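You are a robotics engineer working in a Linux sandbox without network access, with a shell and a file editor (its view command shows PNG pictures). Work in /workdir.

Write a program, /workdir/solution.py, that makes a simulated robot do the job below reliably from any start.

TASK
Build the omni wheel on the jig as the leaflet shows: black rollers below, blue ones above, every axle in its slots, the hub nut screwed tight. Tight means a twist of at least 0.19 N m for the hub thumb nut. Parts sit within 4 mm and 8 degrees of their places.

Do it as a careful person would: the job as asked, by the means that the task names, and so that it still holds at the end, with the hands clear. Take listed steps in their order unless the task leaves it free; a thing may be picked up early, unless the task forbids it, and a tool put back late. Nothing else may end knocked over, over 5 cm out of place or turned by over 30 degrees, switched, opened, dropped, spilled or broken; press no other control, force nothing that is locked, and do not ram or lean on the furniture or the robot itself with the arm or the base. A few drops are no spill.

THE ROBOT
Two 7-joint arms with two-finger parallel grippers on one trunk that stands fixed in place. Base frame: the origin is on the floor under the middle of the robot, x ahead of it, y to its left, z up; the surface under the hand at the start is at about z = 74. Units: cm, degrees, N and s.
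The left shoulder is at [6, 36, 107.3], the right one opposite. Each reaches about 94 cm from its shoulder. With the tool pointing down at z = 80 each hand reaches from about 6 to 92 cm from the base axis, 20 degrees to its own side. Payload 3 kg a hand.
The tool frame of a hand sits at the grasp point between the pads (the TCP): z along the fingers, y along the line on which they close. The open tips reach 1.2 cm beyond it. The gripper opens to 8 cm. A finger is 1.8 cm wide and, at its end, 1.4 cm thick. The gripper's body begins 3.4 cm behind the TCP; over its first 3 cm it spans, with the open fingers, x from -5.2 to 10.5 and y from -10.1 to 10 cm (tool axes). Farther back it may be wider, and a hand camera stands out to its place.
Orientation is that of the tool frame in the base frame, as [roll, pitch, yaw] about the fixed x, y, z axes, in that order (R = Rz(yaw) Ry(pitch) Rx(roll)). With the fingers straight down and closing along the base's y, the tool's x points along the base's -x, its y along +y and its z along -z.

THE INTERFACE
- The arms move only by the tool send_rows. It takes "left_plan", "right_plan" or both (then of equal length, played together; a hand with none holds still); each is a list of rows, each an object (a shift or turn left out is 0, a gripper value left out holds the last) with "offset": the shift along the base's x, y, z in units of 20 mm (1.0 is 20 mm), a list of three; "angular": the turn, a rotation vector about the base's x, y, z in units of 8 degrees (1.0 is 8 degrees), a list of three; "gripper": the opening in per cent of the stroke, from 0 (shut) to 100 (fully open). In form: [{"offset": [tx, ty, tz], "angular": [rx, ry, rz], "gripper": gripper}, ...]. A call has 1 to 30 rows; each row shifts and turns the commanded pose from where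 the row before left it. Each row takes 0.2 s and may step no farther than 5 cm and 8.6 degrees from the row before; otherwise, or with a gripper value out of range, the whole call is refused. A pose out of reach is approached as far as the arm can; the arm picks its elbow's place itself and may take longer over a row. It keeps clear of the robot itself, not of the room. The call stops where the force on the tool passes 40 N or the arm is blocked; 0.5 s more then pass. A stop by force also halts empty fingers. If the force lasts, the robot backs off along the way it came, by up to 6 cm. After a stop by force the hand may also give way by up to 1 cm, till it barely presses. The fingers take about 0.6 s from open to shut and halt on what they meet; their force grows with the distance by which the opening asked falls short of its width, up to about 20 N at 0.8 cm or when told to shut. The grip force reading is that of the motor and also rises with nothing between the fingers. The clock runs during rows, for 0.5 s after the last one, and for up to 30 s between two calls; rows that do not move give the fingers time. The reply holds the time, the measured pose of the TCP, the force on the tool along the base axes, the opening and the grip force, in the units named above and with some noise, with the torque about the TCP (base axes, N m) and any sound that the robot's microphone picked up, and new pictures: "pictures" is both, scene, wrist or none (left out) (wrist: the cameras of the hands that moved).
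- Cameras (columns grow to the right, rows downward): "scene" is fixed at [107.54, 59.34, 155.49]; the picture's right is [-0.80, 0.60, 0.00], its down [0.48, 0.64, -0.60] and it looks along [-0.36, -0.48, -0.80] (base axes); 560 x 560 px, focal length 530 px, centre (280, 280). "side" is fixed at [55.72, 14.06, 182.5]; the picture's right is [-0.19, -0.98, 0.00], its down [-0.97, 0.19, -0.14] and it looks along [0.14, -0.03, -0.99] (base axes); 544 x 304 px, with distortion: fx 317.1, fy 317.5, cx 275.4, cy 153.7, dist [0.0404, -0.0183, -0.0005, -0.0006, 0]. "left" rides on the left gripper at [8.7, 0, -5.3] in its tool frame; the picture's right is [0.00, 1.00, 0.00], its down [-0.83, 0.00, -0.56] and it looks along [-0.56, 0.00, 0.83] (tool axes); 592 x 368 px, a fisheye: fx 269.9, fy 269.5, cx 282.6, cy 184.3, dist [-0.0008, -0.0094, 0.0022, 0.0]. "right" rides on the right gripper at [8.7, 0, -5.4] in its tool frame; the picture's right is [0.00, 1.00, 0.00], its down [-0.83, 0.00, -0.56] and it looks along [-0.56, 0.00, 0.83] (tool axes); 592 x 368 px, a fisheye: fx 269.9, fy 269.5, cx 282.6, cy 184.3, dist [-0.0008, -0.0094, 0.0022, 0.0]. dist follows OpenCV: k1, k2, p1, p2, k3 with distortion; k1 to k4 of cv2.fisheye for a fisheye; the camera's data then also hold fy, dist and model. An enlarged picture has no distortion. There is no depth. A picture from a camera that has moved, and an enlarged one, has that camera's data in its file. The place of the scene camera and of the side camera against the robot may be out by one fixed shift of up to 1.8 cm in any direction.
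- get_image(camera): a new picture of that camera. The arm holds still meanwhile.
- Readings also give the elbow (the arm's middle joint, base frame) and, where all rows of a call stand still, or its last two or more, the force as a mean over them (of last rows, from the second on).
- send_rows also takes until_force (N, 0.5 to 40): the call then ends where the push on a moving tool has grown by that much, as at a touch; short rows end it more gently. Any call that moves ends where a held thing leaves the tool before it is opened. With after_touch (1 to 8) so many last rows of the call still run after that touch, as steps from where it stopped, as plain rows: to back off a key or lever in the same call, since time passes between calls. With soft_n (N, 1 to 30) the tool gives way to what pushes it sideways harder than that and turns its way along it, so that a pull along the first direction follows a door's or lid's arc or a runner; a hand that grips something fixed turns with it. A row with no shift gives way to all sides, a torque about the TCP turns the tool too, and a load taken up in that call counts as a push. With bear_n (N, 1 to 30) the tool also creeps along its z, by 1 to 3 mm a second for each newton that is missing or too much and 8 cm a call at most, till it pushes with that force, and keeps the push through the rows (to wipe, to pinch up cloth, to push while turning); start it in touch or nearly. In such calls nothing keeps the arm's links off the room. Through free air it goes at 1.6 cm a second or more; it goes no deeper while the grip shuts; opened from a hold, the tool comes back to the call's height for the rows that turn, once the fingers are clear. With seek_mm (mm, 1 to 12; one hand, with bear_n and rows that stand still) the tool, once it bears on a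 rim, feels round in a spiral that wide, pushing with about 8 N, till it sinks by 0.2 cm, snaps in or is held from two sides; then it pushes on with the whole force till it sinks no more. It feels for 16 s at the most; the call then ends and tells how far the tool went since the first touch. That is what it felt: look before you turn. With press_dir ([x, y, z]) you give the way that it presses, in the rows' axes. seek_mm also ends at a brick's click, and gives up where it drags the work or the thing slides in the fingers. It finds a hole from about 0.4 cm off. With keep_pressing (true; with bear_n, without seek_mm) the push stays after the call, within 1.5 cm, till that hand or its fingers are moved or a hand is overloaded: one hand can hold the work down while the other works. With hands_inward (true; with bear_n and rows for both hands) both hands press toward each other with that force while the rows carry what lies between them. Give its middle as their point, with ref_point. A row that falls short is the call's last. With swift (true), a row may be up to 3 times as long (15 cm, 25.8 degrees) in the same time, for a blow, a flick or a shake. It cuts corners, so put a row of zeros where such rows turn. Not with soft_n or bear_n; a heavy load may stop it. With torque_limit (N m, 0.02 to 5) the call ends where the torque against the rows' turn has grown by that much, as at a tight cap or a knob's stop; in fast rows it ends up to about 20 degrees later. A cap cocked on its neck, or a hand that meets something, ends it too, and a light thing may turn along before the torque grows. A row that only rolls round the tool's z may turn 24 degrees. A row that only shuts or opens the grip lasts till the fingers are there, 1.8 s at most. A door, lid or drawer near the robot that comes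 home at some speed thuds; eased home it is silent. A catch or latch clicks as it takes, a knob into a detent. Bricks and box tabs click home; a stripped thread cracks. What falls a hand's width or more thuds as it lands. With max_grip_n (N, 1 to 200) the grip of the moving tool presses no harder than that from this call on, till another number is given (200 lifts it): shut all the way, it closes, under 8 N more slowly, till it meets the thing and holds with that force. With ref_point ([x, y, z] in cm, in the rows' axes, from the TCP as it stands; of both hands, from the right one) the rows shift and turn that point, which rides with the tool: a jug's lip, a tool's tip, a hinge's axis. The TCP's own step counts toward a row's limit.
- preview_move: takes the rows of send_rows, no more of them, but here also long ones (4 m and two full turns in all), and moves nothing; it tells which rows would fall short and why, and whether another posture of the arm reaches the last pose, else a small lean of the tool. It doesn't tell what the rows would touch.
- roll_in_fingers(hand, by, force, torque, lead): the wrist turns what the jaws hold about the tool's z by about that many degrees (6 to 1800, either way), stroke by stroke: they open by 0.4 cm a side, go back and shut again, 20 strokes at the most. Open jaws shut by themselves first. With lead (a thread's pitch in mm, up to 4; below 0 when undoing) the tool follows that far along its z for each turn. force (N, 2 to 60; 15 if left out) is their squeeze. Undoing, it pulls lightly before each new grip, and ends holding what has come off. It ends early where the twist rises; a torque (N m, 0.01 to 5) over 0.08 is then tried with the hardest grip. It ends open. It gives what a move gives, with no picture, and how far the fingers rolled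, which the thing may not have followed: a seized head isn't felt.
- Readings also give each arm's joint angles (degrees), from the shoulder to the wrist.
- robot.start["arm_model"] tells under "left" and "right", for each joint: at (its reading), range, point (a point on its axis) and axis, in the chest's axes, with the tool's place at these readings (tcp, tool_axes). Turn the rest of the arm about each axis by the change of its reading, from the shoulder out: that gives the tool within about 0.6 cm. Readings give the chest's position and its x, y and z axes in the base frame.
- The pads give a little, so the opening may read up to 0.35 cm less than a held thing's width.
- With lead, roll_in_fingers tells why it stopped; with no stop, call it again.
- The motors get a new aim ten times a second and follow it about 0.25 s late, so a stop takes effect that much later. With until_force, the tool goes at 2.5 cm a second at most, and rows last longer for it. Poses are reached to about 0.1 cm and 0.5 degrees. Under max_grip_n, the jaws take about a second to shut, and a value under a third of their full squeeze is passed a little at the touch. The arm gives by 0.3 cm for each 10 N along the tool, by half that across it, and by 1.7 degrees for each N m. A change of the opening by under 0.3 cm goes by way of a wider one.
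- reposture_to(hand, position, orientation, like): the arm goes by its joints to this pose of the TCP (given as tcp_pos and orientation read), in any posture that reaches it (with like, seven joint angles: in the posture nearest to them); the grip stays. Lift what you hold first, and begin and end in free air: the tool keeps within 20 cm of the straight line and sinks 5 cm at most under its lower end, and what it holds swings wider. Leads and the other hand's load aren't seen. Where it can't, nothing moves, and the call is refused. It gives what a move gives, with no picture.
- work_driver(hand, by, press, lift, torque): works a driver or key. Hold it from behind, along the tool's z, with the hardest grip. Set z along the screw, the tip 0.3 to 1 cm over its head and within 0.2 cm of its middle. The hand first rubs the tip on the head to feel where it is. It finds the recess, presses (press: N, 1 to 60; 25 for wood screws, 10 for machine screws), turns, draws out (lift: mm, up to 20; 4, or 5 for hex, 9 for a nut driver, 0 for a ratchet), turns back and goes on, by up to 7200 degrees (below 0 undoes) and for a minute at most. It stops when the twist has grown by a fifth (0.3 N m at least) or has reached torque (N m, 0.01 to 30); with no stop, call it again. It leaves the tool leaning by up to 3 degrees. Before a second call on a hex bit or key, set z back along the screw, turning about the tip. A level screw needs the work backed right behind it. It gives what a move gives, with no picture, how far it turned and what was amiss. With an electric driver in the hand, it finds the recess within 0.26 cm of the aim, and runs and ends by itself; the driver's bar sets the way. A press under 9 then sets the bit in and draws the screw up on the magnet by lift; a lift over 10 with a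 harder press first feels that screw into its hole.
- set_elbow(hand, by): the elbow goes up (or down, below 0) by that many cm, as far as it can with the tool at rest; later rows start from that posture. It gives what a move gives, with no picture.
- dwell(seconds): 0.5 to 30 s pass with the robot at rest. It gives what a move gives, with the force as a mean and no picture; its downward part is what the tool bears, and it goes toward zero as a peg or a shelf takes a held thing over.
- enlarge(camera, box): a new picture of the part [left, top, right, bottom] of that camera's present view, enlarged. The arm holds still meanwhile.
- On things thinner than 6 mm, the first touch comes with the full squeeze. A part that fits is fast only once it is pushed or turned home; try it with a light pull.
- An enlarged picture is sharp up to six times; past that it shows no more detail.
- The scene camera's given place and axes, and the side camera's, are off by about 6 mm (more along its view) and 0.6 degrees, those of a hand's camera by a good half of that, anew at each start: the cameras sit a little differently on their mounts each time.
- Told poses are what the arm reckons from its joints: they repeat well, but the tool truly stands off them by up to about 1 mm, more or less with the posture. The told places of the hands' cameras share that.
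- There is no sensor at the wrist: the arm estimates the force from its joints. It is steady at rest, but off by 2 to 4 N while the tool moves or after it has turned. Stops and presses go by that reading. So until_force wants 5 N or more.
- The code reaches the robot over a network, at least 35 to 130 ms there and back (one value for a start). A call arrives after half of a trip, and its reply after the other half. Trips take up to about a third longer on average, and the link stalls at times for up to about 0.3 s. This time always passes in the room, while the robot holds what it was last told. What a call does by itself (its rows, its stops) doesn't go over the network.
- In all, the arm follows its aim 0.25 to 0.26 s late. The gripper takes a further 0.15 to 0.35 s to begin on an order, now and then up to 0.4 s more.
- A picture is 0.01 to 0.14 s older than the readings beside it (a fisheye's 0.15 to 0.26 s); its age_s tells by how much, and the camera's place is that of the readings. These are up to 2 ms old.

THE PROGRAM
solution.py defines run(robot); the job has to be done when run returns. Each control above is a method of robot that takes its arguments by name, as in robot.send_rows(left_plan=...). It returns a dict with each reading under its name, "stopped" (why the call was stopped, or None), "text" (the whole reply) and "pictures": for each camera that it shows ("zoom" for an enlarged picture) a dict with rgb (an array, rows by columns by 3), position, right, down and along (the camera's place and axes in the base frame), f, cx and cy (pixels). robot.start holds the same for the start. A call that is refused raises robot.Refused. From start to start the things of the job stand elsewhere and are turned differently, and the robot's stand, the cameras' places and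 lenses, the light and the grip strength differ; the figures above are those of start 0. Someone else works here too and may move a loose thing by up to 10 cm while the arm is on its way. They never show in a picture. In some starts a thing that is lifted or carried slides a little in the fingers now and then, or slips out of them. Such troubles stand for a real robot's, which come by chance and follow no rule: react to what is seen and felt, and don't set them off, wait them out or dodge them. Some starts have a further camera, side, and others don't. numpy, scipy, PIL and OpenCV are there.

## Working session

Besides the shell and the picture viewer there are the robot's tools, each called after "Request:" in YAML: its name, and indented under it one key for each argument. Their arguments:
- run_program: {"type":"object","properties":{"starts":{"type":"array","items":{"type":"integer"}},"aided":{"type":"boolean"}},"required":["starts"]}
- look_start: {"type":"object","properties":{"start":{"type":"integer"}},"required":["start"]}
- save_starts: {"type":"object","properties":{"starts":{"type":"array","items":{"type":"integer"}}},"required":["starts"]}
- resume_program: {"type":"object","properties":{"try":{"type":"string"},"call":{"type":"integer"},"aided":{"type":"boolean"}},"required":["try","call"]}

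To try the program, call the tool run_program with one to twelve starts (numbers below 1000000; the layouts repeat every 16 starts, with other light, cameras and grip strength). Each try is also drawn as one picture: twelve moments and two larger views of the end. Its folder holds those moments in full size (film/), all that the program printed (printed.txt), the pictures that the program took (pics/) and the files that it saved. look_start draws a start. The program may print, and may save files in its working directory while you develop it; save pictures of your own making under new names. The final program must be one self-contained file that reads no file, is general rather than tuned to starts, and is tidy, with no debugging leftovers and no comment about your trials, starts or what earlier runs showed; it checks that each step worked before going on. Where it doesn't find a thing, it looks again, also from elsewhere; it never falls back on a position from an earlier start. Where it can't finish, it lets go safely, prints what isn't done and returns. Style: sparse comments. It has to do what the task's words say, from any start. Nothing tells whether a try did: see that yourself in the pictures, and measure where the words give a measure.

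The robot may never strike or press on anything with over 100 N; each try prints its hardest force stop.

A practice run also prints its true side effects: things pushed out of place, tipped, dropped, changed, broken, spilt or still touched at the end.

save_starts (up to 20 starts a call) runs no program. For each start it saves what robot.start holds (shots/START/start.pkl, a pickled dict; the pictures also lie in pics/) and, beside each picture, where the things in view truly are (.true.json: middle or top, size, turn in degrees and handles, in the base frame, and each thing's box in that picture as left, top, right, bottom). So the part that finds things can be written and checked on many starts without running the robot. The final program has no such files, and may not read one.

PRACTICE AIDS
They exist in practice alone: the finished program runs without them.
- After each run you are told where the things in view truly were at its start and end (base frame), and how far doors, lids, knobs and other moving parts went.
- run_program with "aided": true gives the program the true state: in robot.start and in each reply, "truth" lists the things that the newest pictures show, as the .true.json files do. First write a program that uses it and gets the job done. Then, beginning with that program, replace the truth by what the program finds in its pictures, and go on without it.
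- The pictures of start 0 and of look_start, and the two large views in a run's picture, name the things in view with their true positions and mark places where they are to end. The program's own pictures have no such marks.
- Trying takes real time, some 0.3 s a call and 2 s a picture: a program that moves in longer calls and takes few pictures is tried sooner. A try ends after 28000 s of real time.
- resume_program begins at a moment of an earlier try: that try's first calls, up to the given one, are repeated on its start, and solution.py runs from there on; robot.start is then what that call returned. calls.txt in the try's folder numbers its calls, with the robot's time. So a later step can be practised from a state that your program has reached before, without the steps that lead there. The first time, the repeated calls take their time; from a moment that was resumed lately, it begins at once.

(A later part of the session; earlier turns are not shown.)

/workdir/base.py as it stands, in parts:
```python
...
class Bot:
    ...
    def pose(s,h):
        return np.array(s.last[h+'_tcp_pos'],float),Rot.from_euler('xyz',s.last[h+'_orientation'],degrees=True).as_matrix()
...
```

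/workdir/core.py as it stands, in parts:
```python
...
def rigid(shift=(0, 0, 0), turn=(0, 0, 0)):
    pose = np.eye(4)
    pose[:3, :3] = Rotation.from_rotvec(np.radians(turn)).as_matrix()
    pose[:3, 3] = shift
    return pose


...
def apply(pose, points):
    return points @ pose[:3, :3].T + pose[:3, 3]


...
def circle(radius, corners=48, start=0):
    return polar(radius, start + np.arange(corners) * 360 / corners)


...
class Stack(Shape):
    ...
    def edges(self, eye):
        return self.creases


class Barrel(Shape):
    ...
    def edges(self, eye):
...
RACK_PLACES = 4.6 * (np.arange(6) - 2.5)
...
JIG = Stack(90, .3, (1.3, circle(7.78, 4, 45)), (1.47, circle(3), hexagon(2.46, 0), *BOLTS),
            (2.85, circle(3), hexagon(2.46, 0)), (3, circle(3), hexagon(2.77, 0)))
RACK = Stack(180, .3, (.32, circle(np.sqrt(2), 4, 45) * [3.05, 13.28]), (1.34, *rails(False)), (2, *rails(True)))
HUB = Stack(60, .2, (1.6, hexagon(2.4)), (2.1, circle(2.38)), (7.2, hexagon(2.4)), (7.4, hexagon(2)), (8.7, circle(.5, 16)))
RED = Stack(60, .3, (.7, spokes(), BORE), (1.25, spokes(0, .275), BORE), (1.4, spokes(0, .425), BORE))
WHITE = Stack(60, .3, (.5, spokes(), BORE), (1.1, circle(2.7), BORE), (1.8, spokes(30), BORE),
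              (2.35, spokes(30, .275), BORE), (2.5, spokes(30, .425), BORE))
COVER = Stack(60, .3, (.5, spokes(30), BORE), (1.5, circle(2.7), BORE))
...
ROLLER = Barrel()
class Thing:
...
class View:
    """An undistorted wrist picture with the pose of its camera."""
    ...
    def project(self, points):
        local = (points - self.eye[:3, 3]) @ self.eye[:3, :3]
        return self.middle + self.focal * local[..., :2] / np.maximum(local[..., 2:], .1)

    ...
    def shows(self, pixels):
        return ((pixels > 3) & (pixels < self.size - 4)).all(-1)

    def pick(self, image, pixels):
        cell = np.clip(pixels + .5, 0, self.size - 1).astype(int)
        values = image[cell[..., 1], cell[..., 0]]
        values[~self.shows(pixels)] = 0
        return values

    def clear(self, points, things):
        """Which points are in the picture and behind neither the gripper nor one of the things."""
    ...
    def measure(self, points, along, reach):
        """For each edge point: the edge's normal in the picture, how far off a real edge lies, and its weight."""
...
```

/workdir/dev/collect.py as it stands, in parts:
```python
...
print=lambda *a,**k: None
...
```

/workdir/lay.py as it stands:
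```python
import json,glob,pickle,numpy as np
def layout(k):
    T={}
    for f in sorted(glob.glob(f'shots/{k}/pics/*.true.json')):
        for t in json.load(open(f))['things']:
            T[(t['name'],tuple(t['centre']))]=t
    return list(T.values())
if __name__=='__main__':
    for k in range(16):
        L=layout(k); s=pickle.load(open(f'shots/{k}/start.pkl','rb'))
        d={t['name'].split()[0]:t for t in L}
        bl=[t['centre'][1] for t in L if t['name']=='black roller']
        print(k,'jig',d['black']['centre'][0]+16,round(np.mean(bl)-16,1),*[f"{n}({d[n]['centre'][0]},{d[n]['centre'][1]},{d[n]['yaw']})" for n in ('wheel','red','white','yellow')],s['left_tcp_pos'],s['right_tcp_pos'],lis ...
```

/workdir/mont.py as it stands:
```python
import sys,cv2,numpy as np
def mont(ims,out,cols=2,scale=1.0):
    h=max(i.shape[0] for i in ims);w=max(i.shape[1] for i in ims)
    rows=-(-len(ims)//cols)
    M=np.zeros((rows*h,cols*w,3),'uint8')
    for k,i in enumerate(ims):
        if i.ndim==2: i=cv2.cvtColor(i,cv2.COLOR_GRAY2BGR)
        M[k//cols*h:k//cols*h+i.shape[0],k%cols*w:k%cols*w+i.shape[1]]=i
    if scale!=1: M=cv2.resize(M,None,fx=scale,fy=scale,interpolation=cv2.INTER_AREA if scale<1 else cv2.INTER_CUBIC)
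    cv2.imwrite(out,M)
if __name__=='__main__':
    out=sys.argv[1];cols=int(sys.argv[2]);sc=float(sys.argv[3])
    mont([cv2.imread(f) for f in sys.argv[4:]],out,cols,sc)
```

Request:
run_program:
  starts: [24,25,26,27,28,29,30,31]
  aided: true

```text
start 24: the program ran to its end; ended at 61 s after 29 calls; force stops 0; side effects: none; picture: runs/009_start24/film.png
truly, at the start (base frame, cm): wheel hub middle [95.7, -37.2, 78.3], turned -147.0 degrees; red spoke plate middle [76.4, 11.2, 74.7], turned -65.0 degrees; white spoke plate middle [76.5, -26.0, 75.2], turned 77.0 degrees; yellow cover plate middle [73.0, 32.7, 74.7], turned 93.0 degrees; black roller middle [62.0, 21.5, 75.6], turned -90.0 degrees; black roller middle [62.0, 16.9, 75.6], turned -90.0 degrees; black roller middle [62.0, 12.3, 75.6], turned -90.0 degrees; black roller middle [62.0, 7.7, 75.6], turned -90.0 degrees; black roller middle [62.0, 3.1, 75.6], turned -90.0 degrees; black roller middle [62.0, -1.5, 75.6], turned -90.0 degrees; blue roller middle [62.0, -10.5, 75.6], turned -90.0 degrees; blue roller middle [62.0, -15.1, 75.6], turned -90.0 degrees; blue roller middle [62.0, -19.7, 75.6], turned -90.0 degrees; blue roller middle [62.0, -24.3, 75.6], turned -90.0 degrees; blue roller middle [62.0, -28.9, 75.6], turned -90.0 degrees; blue roller middle [62.0, -33.5, 75.6], turned -90.0 degrees
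truly, at the end (base frame, cm): wheel hub middle [95.7, -37.2, 78.3], turned -147.0 degrees; red spoke plate middle [76.4, 11.2, 74.7], turned -65.0 degrees; white spoke plate middle [76.5, -26.0, 75.2], turned 77.0 degrees; yellow cover plate middle [73.0, 32.7, 74.7], turned 93.0 degrees; black roller middle [62.0, 21.5, 75.6], turned -90.0 degrees; black roller middle [62.0, 16.9, 75.6], turned -90.0 degrees; black roller middle [62.0, 12.3, 75.6], turned -90.0 degrees; black roller middle [62.0, 7.7, 75.6], turned -90.0 degrees; black roller middle [62.0, 3.1, 75.6], turned -90.0 degrees; black roller middle [62.0, -1.5, 75.6], turned -90.0 degrees; blue roller middle [62.0, -10.5, 75.6], turned -90.0 degrees; blue roller middle [62.0, -15.1, 75.6], turned -90.0 degrees; blue roller middle [62.0, -19.7, 75.6], turned -90.0 degrees; blue roller middle [62.0, -24.3, 75.6], turned -90.0 degrees; blue roller middle [62.0, -28.9, 75.6], turned -90.0 degrees; blue roller middle [62.0, -33.5, 75.6], turned -90.0 degrees

start 25: the program ran to its end; ended at 63 s after 29 calls; force stops 0; side effects: none; picture: runs/009_start25/film.png
truly, at the start (base frame, cm): wheel hub middle [69.4, -18.0, 78.3], turned -3.0 degrees; red spoke plate middle [77.8, 18.4, 74.7], turned 32.0 degrees; white spoke plate middle [83.2, -18.2, 75.2], turned -164.0 degrees; yellow cover plate middle [74.8, 38.0, 74.7], turned -90.0 degrees; black roller middle [62.0, 31.5, 75.6], turned -90.0 degrees; black roller middle [62.0, 26.9, 75.6], turned -90.0 degrees; black roller middle [62.0, 22.3, 75.6], turned -90.0 degrees; black roller middle [62.0, 17.7, 75.6], turned -90.0 degrees; black roller middle [62.0, 13.1, 75.6], turned -90.0 degrees; black roller middle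 [62.0, 8.5, 75.6], turned -90.0 degrees; blue roller middle [62.0, -0.5, 75.6], turned -90.0 degrees; blue roller middle [62.0, -5.1, 75.6], turned -90.0 degrees; blue roller middle [62.0, -9.7, 75.6], turned -90.0 degrees; blue roller middle [62.0, -14.3, 75.6], turned -90.0 degrees; blue roller middle [62.0, -18.9, 75.6], turned -90.0 degrees; blue roller middle [62.0, -23.5, 75.6], turned -90.0 degrees
truly, at the end (base frame, cm): wheel hub middle [70.1, -8.5, 78.3], turned -6.0 degrees; red spoke plate middle [77.8, 18.4, 74.7], turned 32.0 degrees; white spoke plate middle [83.2, -18.2, 75.2], turned -164.0 degrees; yellow cover plate middle [74.8, 38.0, 74.7], turned -90.0 degrees; black roller middle [62.0, 31.5, 75.6], turned -90.0 degrees; black roller middle [62.0, 26.9, 75.6], turned -90.0 degrees; black roller middle [62.0, 22.3, 75.6], turned -90.0 degrees; black roller middle [62.0, 17.7, 75.6], turned -90.0 degrees; black roller middle [62.0, 13.1, 75.6], turned -90.0 degrees; black roller middle [62.0, 8.5, 75.6], turned -90.0 degrees; blue roller middle [62.0, -0.5, 75.6], turned -90.0 degrees; blue roller middle [62.0, -5.1, 75.6], turned -90.0 degrees; blue roller middle [62.0, -9.7, 75.6], turned -90.0 degrees; blue roller middle [62.0, -14.3, 75.6], turned -90.0 degrees; blue roller middle [62.0, -18.9, 75.6], turned -90.0 degrees; blue roller middle [62.0, -23.5, 75.6], turned -90.0 degrees

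start 26: the program ran to its end; ended at 62 s after 29 calls; force stops 0; side effects: none; picture: runs/009_start26/film.png
truly, at the start (base frame, cm): wheel hub middle [76.3, -28.5, 78.3], turned -102.0 degrees; red spoke plate middle [75.6, 18.9, 74.7], turned -88.0 degrees; white spoke plate middle [82.3, -13.3, 75.2], turned 73.0 degrees; yellow cover plate middle [83.3, 38.2, 74.7], turned 89.0 degrees; black roller middle [62.0, 31.5, 75.6], turned -90.0 degrees; black roller middle [62.0, 26.9, 75.6], turned -90.0 degrees; black roller middle [62.0, 22.3, 75.6], turned -90.0 degrees; black roller middle [62.0, 17.7, 75.6], turned -90.0 degrees; black roller middle [62.0, 13.1, 75.6], turned -90.0 degrees; black roller middle [62.0, 8.5, 75.6], turned -90.0 degrees; blue roller middle [62.0, -0.5, 75.6], turned -90.0 degrees; blue roller middle [62.0, -5.1, 75.6], turned -90.0 degrees; blue roller middle [62.0, -9.7, 75.6], turned -90.0 degrees; blue roller middle [62.0, -14.3, 75.6], turned -90.0 degrees; blue roller middle [62.0, -18.9, 75.6], turned -90.0 degrees; blue roller middle [62.0, -23.5, 75.6], turned -90.0 degrees
truly, at the end (base frame, cm): wheel hub middle [76.3, -28.5, 78.3], turned -102.0 degrees; red spoke plate middle [75.6, 18.9, 74.7], turned -88.0 degrees; white spoke plate middle [82.3, -13.3, 75.2], turned 73.0 degrees; yellow cover plate middle [83.3, 38.2, 74.7], turned 89.0 degrees; black roller middle [62.0, 31.5, 75.6], turned -90.0 degrees; black roller middle [62.0, 26.9, 75.6], turned -90.0 degrees; black roller middle [62.0, 22.3, 75.6], turned -90.0 degrees; black roller middle [62.0, 17.7, 75.6], turned -90.0 degrees; black roller middle [62.0, 13.1, 75.6], turned -90.0 degrees; black roller middle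 [62.0, 8.5, 75.6], turned -90.0 degrees; blue roller middle [62.0, -0.5, 75.6], turned -90.0 degrees; blue roller middle [62.0, -5.1, 75.6], turned -90.0 degrees; blue roller middle [62.0, -9.7, 75.6], turned -90.0 degrees; blue roller middle [62.0, -14.3, 75.6], turned -90.0 degrees; blue roller middle [62.0, -18.9, 75.6], turned -90.0 degrees; blue roller middle [62.0, -23.5, 75.6], turned -90.0 degrees

start 27: the program ran to its end; ended at 63 s after 29 calls; force stops 0; side effects: none; picture: runs/009_start27/film.png
truly, at the start (base frame, cm): wheel hub middle [90.7, -21.0, 78.3], turned -35.0 degrees; red spoke plate middle [76.3, 30.7, 74.7], turned -74.0 degrees; white spoke plate middle [77.2, -6.0, 75.2], turned -79.0 degrees; yellow cover plate middle [76.8, 50.0, 74.7], turned 96.0 degrees; black roller middle [62.0, 41.5, 75.6], turned -90.0 degrees; black roller middle [62.0, 36.9, 75.6], turned -90.0 degrees; black roller middle [62.0, 32.3, 75.6], turned -90.0 degrees; black roller middle [62.0, 27.7, 75.6], turned -90.0 degrees; black roller middle [62.0, 23.1, 75.6], turned -90.0 degrees; black roller middle [62.0, 18.5, 75.6], turned -90.0 degrees; blue roller middle [62.0, 9.5, 75.6], turned -90.0 degrees; blue roller middle [62.0, 4.9, 75.6], turned -90.0 degrees; blue roller middle [62.0, 0.3, 75.6], turned -90.0 degrees; blue roller middle [62.0, -4.3, 75.6], turned -90.0 degrees; blue roller middle [62.0, -8.9, 75.6], turned -90.0 degrees; blue roller middle [62.0, -13.5, 75.6], turned -90.0 degrees
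truly, at the end (base frame, cm): wheel hub middle [90.7, -21.0, 78.3], turned -35.0 degrees; red spoke plate middle [76.3, 30.7, 74.7], turned -74.0 degrees; white spoke plate middle [77.2, -6.0, 75.2], turned -79.0 degrees; yellow cover plate middle [76.8, 50.0, 74.7], turned 96.0 degrees; black roller middle [62.0, 41.5, 75.6], turned -90.0 degrees; black roller middle [62.0, 36.9, 75.6], turned -90.0 degrees; black roller middle [62.0, 32.3, 75.6], turned -90.0 degrees; black roller middle [62.0, 27.7, 75.6], turned -90.0 degrees; black roller middle [62.0, 23.1, 75.6], turned -90.0 degrees; black roller middle [62.0, 18.5, 75.6], turned -90.0 degrees; blue roller middle [62.0, 9.5, 75.6], turned -90.0 degrees; blue roller middle [62.0, 4.9, 75.6], turned -90.0 degrees; blue roller middle [62.0, 0.3, 75.6], turned -90.0 degrees; blue roller middle [62.0, -4.3, 75.6], turned -90.0 degrees; blue roller middle [62.0, -8.9, 75.6], turned -90.0 degrees; blue roller middle [62.0, -13.5, 75.6], turned -90.0 degrees

start 28: the program ran to its end; ended at 63 s after 29 calls; force stops 0; side effects: none; picture: runs/009_start28/film.png
truly, at the start (base frame, cm): wheel hub middle [86.8, -40.0, 78.3], turned -58.0 degrees; red spoke plate middle [80.2, 15.4, 74.7], turned -176.0 degrees; white spoke plate middle [80.5, -21.4, 75.2], turned -48.0 degrees; yellow cover plate middle [68.6, 33.1, 74.7], turned -94.0 degrees; black roller middle [62.0, 21.5, 75.6], turned -90.0 degrees; black roller middle [62.0, 16.9, 75.6], turned -90.0 degrees; black roller middle [62.0, 12.3, 75.6], turned -90.0 degrees; black roller middle [62.0, 7.7, 75.6], turned -90.0 degrees; black roller middle [62.0, 3.1, 75.6], turned -90.0 degrees; black roller middle [62.0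, -1.5, 75.6], turned -90.0 degrees; blue roller middle [62.0, -10.5, 75.6], turned -90.0 degrees; blue roller middle [62.0, -15.1, 75.6], turned -90.0 degrees; blue roller middle [62.0, -19.7, 75.6], turned -90.0 degrees; blue roller middle [62.0, -24.3, 75.6], turned -90.0 degrees; blue roller middle [62.0, -28.9, 75.6], turned -90.0 degrees; blue roller middle [62.0, -33.5, 75.6], turned -90.0 degrees
truly, at the end (base frame, cm): wheel hub middle [86.8, -40.0, 78.3], turned -58.0 degrees; red spoke plate middle [80.2, 15.4, 74.7], turned -176.0 degrees; white spoke plate middle [80.5, -21.4, 75.2], turned -48.0 degrees; yellow cover plate middle [68.6, 33.1, 74.7], turned -94.0 degrees; black roller middle [62.0, 21.5, 75.6], turned -90.0 degrees; black roller middle [62.0, 16.9, 75.6], turned -90.0 degrees; black roller middle [62.0, 12.3, 75.6], turned -90.0 degrees; black roller middle [62.0, 7.7, 75.6], turned -90.0 degrees; black roller middle [62.0, 3.1, 75.6], turned -90.0 degrees; black roller middle [62.0, -1.5, 75.6], turned -90.0 degrees; blue roller middle [62.0, -10.5, 75.6], turned -90.0 degrees; blue roller middle [62.0, -15.1, 75.6], turned -90.0 degrees; blue roller middle [62.0, -19.7, 75.6], turned -90.0 degrees; blue roller middle [62.0, -24.3, 75.6], turned -90.0 degrees; blue roller middle [62.0, -28.9, 75.6], turned -90.0 degrees; blue roller middle [62.0, -33.5, 75.6], turned -90.0 degrees

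start 29: the program ran to its end; ended at 62 s after 29 calls; force stops 0; side effects: none; picture: runs/009_start29/film.png
truly, at the start (base frame, cm): wheel hub middle [77.8, -28.5, 78.3], turned 116.0 degrees; red spoke plate middle [83.3, 19.4, 74.7], turned -177.0 degrees; white spoke plate middle [87.6, -11.1, 75.2], turned 126.0 degrees; yellow cover plate middle [83.7, 37.8, 74.7], turned -175.0 degrees; black roller middle [62.0, 31.6, 75.6], turned -90.0 degrees; black roller middle [62.0, 27.0, 75.6], turned -90.0 degrees; black roller middle [62.0, 22.4, 75.6], turned -90.0 degrees; black roller middle [62.0, 17.8, 75.6], turned -90.0 degrees; black roller middle [62.0, 13.2, 75.6], turned -90.0 degrees; black roller middle [62.0, 8.6, 75.6], turned -90.0 degrees; blue roller middle [62.0, -0.4, 75.6], turned -90.0 degrees; blue roller middle [62.0, -5.0, 75.6], turned -90.0 degrees; blue roller middle [62.0, -9.6, 75.6], turned -90.0 degrees; blue roller middle [62.0, -14.2, 75.6], turned -90.0 degrees; blue roller middle [62.0, -18.8, 75.6], turned -90.0 degrees; blue roller middle [62.0, -23.4, 75.6], turned -90.0 degrees
truly, at the end (base frame, cm): wheel hub middle [77.8, -28.5, 78.3], turned 116.0 degrees; red spoke plate middle [83.3, 19.4, 74.7], turned -177.0 degrees; white spoke plate middle [87.6, -11.1, 75.2], turned 126.0 degrees; yellow cover plate middle [83.7, 37.8, 74.7], turned -175.0 degrees; black roller middle [62.0, 31.6, 75.6], turned -90.0 degrees; black roller middle [62.0, 27.0, 75.6], turned -90.0 degrees; black roller middle [62.0, 22.4, 75.6], turned -90.0 degrees; black roller middle [62.0, 17.8, 75.6], turned -90.0 degrees; black roller middle [62.0, 13.2, 75.6], turned -90.0 degrees; black roller middle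 [62.0, 8.6, 75.6], turned -90.0 degrees; blue roller middle [62.0, -0.4, 75.6], turned -90.0 degrees; blue roller middle [62.0, -5.0, 75.6], turned -90.0 degrees; blue roller middle [62.0, -9.6, 75.6], turned -90.0 degrees; blue roller middle [62.0, -14.2, 75.6], turned -90.0 degrees; blue roller middle [62.0, -18.8, 75.6], turned -90.0 degrees; blue roller middle [62.0, -23.4, 75.6], turned -90.0 degrees

start 30: the program ran to its end; ended at 62 s after 29 calls; force stops 0; side effects: none; picture: runs/009_start30/film.png
truly, at the start (base frame, cm): wheel hub middle [87.2, -28.5, 78.3], turned 34.0 degrees; red spoke plate middle [82.4, 21.0, 74.7], turned -81.0 degrees; white spoke plate middle [84.1, -12.8, 75.2], turned -126.0 degrees; yellow cover plate middle [78.8, 40.4, 74.7], turned -98.0 degrees; black roller middle [62.0, 31.5, 75.6], turned -90.0 degrees; black roller middle [62.0, 26.9, 75.6], turned -90.0 degrees; black roller middle [62.0, 22.3, 75.6], turned -90.0 degrees; black roller middle [62.0, 17.7, 75.6], turned -90.0 degrees; black roller middle [62.0, 13.1, 75.6], turned -90.0 degrees; black roller middle [62.0, 8.5, 75.6], turned -90.0 degrees; blue roller middle [62.0, -0.5, 75.6], turned -90.0 degrees; blue roller middle [62.0, -5.1, 75.6], turned -90.0 degrees; blue roller middle [62.0, -9.7, 75.6], turned -90.0 degrees; blue roller middle [62.0, -14.3, 75.6], turned -90.0 degrees; blue roller middle [62.0, -18.9, 75.6], turned -90.0 degrees; blue roller middle [62.0, -23.5, 75.6], turned -90.0 degrees
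truly, at the end (base frame, cm): wheel hub middle [87.2, -28.5, 78.3], turned 34.0 degrees; red spoke plate middle [82.4, 21.0, 74.7], turned -81.0 degrees; white spoke plate middle [84.1, -12.8, 75.2], turned -126.0 degrees; yellow cover plate middle [78.8, 40.4, 74.7], turned -98.0 degrees; black roller middle [62.0, 31.5, 75.6], turned -90.0 degrees; black roller middle [62.0, 26.9, 75.6], turned -90.0 degrees; black roller middle [62.0, 22.3, 75.6], turned -90.0 degrees; black roller middle [62.0, 17.7, 75.6], turned -90.0 degrees; black roller middle [62.0, 13.1, 75.6], turned -90.0 degrees; black roller middle [62.0, 8.5, 75.6], turned -90.0 degrees; blue roller middle [62.0, -0.5, 75.6], turned -90.0 degrees; blue roller middle [62.0, -5.1, 75.6], turned -90.0 degrees; blue roller middle [62.0, -9.7, 75.6], turned -90.0 degrees; blue roller middle [62.0, -14.3, 75.6], turned -90.0 degrees; blue roller middle [62.0, -18.9, 75.6], turned -90.0 degrees; blue roller middle [62.0, -23.5, 75.6], turned -90.0 degrees

start 31: the program ran to its end; ended at 63 s after 28 calls; force stops 0; side effects: none; picture: runs/009_start31/film.png
truly, at the start (base frame, cm): wheel hub middle [85.7, -37.0, 78.3], turned -99.0 degrees; red spoke plate middle [76.1, 22.0, 74.7], turned -98.0 degrees; white spoke plate middle [79.5, -17.1, 75.2], turned -149.0 degrees; yellow cover plate middle [68.1, 39.9, 74.7], turned 90.0 degrees; black roller middle [62.0, 26.6, 75.6], turned -90.0 degrees; black roller middle [62.0, 22.0, 75.6], turned -90.0 degrees; black roller middle [62.0, 17.4, 75.6], turned -90.0 degrees; black roller middle [62.0, 12.8, 75.6], turned -90.0 degrees; black roller middle [62.0, 8.2, 75.6], turned -90.0 degrees; black roller middle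 [62.0, 3.6, 75.6], turned -90.0 degrees; blue roller middle [62.0, -5.4, 75.6], turned -90.0 degrees; blue roller middle [62.0, -10.0, 75.6], turned -90.0 degrees; blue roller middle [62.0, -14.6, 75.6], turned -90.0 degrees; blue roller middle [62.0, -19.2, 75.6], turned -90.0 degrees; blue roller middle [62.0, -23.8, 75.6], turned -90.0 degrees; blue roller middle [62.0, -28.4, 75.6], turned -90.0 degrees
truly, at the end (base frame, cm): wheel hub middle [85.7, -37.0, 78.3], turned -99.0 degrees; red spoke plate middle [76.1, 22.0, 74.7], turned -98.0 degrees; white spoke plate middle [79.5, -17.1, 75.2], turned -149.0 degrees; yellow cover plate middle [68.1, 39.9, 74.7], turned 90.0 degrees; black roller middle [62.0, 26.6, 75.6], turned -90.0 degrees; black roller middle [62.0, 22.0, 75.6], turned -90.0 degrees; black roller middle [62.0, 17.4, 75.6], turned -90.0 degrees; black roller middle [62.0, 12.8, 75.6], turned -90.0 degrees; black roller middle [62.0, 8.2, 75.6], turned -90.0 degrees; black roller middle [62.0, 3.6, 75.6], turned -90.0 degrees; blue roller middle [62.0, -5.4, 75.6], turned -90.0 degrees; blue roller middle [62.0, -10.0, 75.6], turned -90.0 degrees; blue roller middle [62.0, -14.6, 75.6], turned -90.0 degrees; blue roller middle [62.0, -19.2, 75.6], turned -90.0 degrees; blue roller middle [62.0, -23.8, 75.6], turned -90.0 degrees; blue roller middle [62.0, -28.4, 75.6], turned -90.0 degrees
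```

View /workdir/v/a.png

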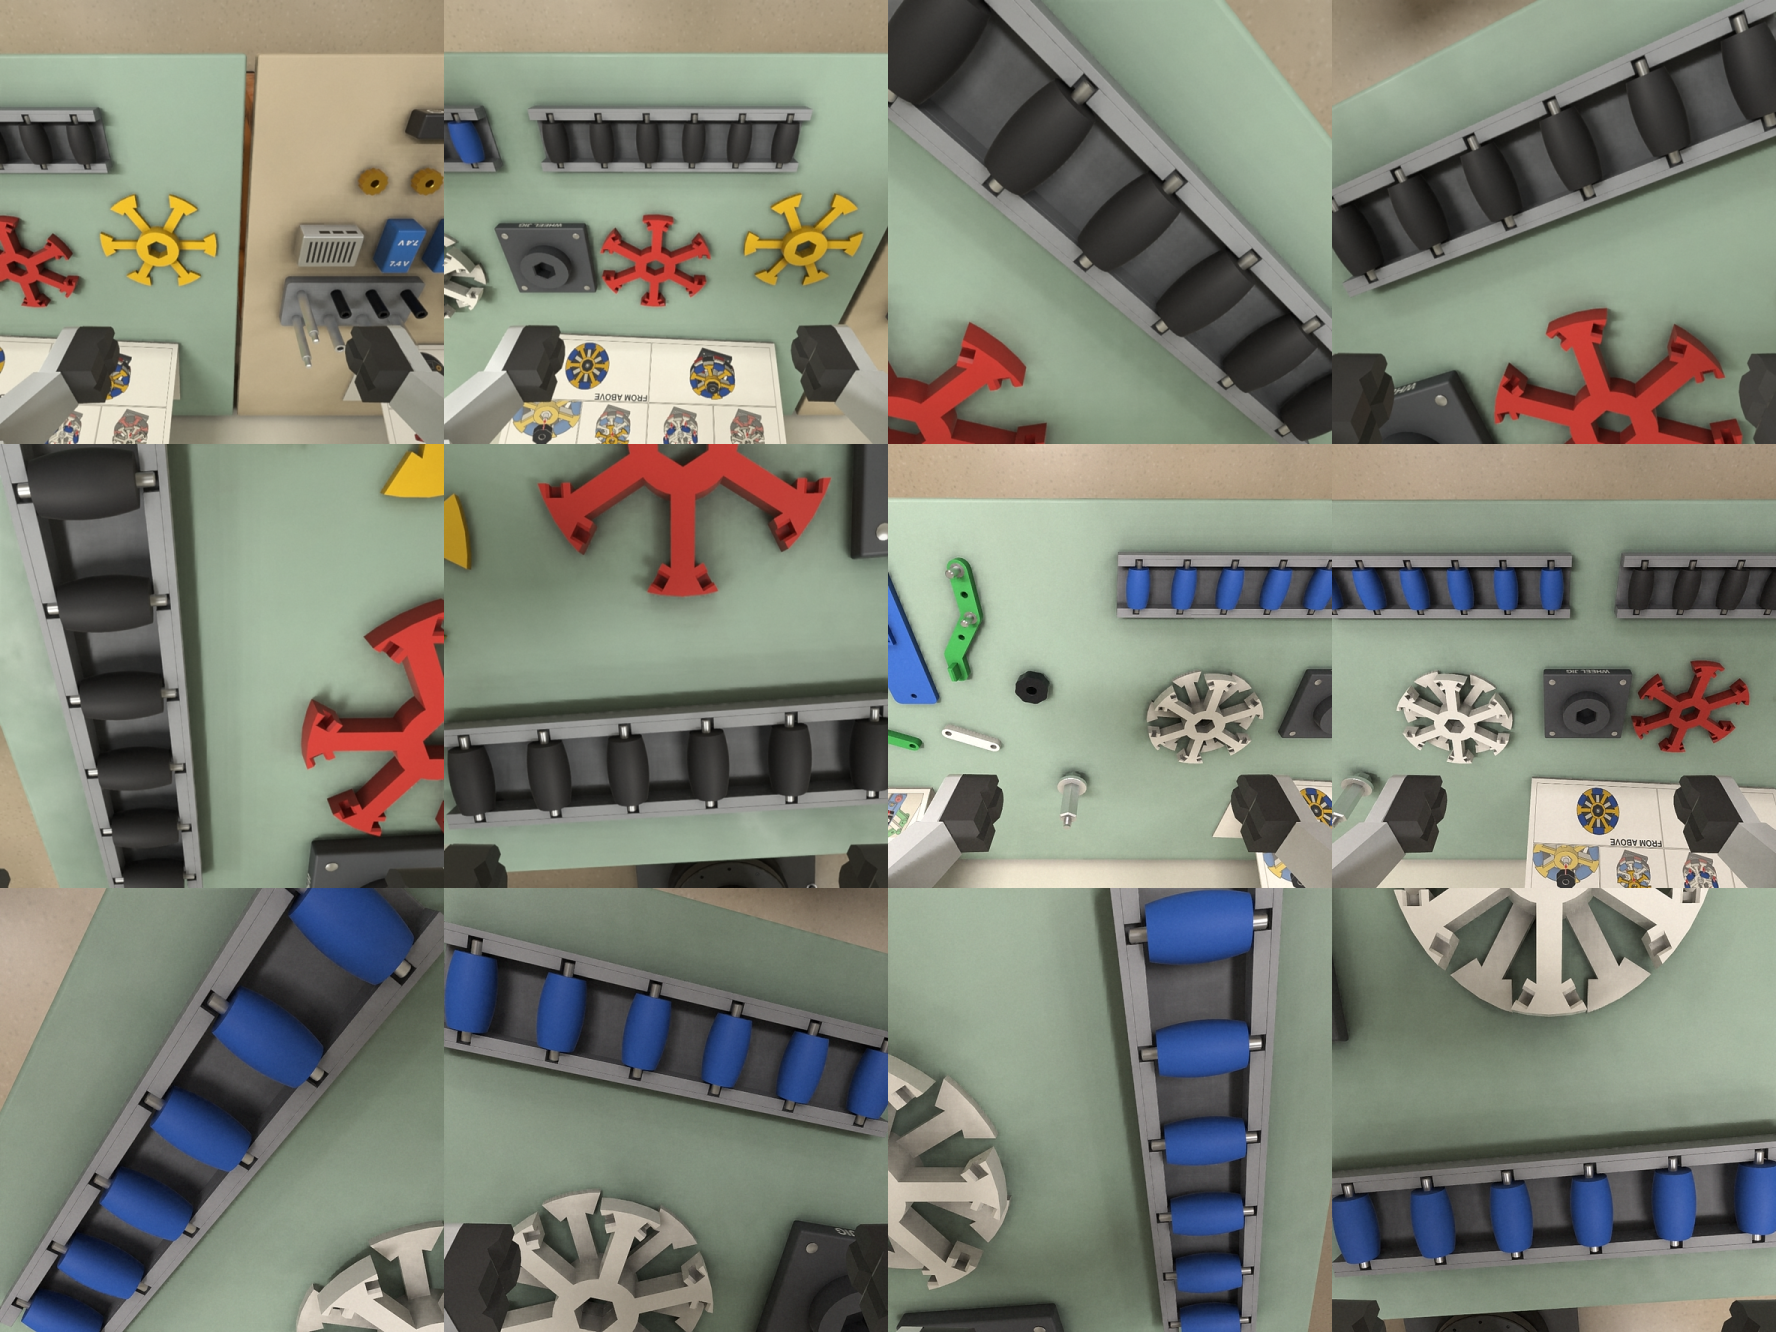

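```bash
cd /workdir; cat > dv.py <<'E'
import pickle,glob,json,numpy as np,cv2,time
from core import *
from mont import mont
from lay import layout
np.set_printoptions(precision=2,suppress=True,linewidth=190)
def load(k):
    return pickle.load(open(glob.glob(f'runs/00[89]_start{k}/log.pkl')[0],'rb'))
def view(l,mount=np.eye(4)): return View(l['picture'],mount,l['tool'],l['width'])
def truth(k):
    L=layout(k%16); d={t['name'].split()[0]:t for t in L}; T={}
    for n,key,sh in (('hub','wheel',HUB),('red','red',RED),('white','white',WHITE),('yellow','yellow',COVER)):
        t=d[key]; T[n]=Thing(n,sh,n,rigid((*t['centre'][:2],74),(0,0,t['yaw'])))
    for c in ('black','blue'):
        m=np.mean([t['centre'] for t in L if t['name']==c+' roller'],0)
        T[c+'rack']=Thing(c+'rack',RACK,'grey',rigid((m[0],m[1],74)))
        for i,y in enumerate(RACK_PLACES): T[c+str(i)]=Thing(c,ROLLER,c,rigid((m[0],m[1]+y,75.6)))
    T['jig']=Thing('jig',JIG,'dark',rigid((m[0]+16,m[1]+16,74)))
    return T
def draw(v,things,others=None,scale=1):
    im=cv2.resize(np.uint8(v.rgb[:,:,::-1]),None,fx=scale,fy=scale,interpolation=cv2.INTER_CUBIC)
    for t in things:
        P,A=v.edges(t,others if others is not None else things)
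        if len(P)==0: continue
        X=apply(t.pose,P); n,off,w=v.measure(X,A@t.pose[:3,:3].T,4)
        for q,o,ww in zip(v.project(X),off,w):
            cv2.circle(im,tuple(int(x) for x in ((q+.5)*scale-.5)*16),12,(0,255,0) if abs(o)<1.2 and ww>.15 else (255,0,255),-1,cv2.LINE_AA,4)
    return im
E
python3 - <<'E'
from dv import *
def chroma(c):
    l=np.log(c+8); return np.stack([l[...,0]-l[...,1],l[...,2]-l[...,1],l.mean(-1)],-1)
res={}
for k in range(16,32):
    T=truth(k); 
    for l in load(k):
        if l['tag']!='survey': continue
        v=view(l); g=np.mgrid[56:90:1.,-25:25:1.].reshape(2,-1).T+[0,l['tool'][1,3]]
        px=v.project(np.c_[g,np.full(len(g),74)]); C=chroma(v.pick(v.rgb,px)[v.shows(px)])
        green=C[C[:,0]+C[:,1]<np.percentile(C[:,0]+C[:,1],60)]
        tab=np.median(green,0); res.setdefault('table',[]).append(tab)
        for n,t in T.items():
            X=apply(t.pose,t.shape.tops); X=X[v.clear(X+[0,0,.1],T.values())]
            if len(X)>.5*len(t.shape.tops): res.setdefault(t.name,[]).append(np.median(chroma(v.pick(v.rgb,v.project(X))),0)-tab)
for n,r in res.items(): r=np.array(r); print(n,len(r),np.percentile(r,[0,10,50,90,100],axis=0).T.round(2).tolist())
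E
```

```text
table 64 [[-0.24, -0.14, -0.1, -0.07, -0.01], [-0.22, -0.17, -0.13, -0.08, -0.06], [4.64, 4.75, 4.87, 5.04, 5.15]]
red 39 [[0.91, 1.13, 1.16, 1.19, 1.21], [-0.01, -0.01, 0.0, 0.01, 0.02], [-0.82, -0.63, -0.55, -0.46, -0.39]]
yellow 25 [[0.32, 0.32, 0.33, 0.34, 0.36], [-1.26, -1.24, -1.18, -1.11, -1.04], [-0.34, -0.24, -0.2, -0.14, -0.08]]
blackrack 16 [[0.1, 0.11, 0.11, 0.12, 0.12], [0.12, 0.12, 0.13, 0.14, 0.14], [-0.72, -0.67, -0.53, -0.4, -0.1]]
black 169 [[0.1, 0.12, 0.13, 0.14, 0.15], [0.08, 0.1, 0.11, 0.13, 0.14], [-1.25, -1.07, -1.01, -0.93, -0.81]]
jig 37 [[0.1, 0.1, 0.11, 0.12, 0.12], [0.11, 0.12, 0.13, 0.14, 0.15], [-0.79, -0.67, -0.6, -0.52, -0.4]]
hub 30 [[0.04, 0.09, 0.12, 0.13, 0.14], [0.01, 0.04, 0.05, 0.06, 0.07], [-0.1, 0.02, 0.1, 0.19, 0.21]]
white 40 [[0.13, 0.13, 0.14, 0.15, 0.15], [0.03, 0.04, 0.06, 0.06, 0.07], [0.0, 0.09, 0.3, 0.38, 0.47]]
blue 183 [[-0.39, -0.37, -0.35, -0.31, 0.01], [0.34, 0.69, 0.71, 0.72, 0.73], [-0.75, -0.59, -0.51, -0.42, -0.33]]
bluerack 18 [[0.1, 0.1, 0.11, 0.12, 0.12], [0.13, 0.14, 0.14, 0.15, 0.15], [-0.75, -0.71, -0.56, -0.44, -0.36]]
```

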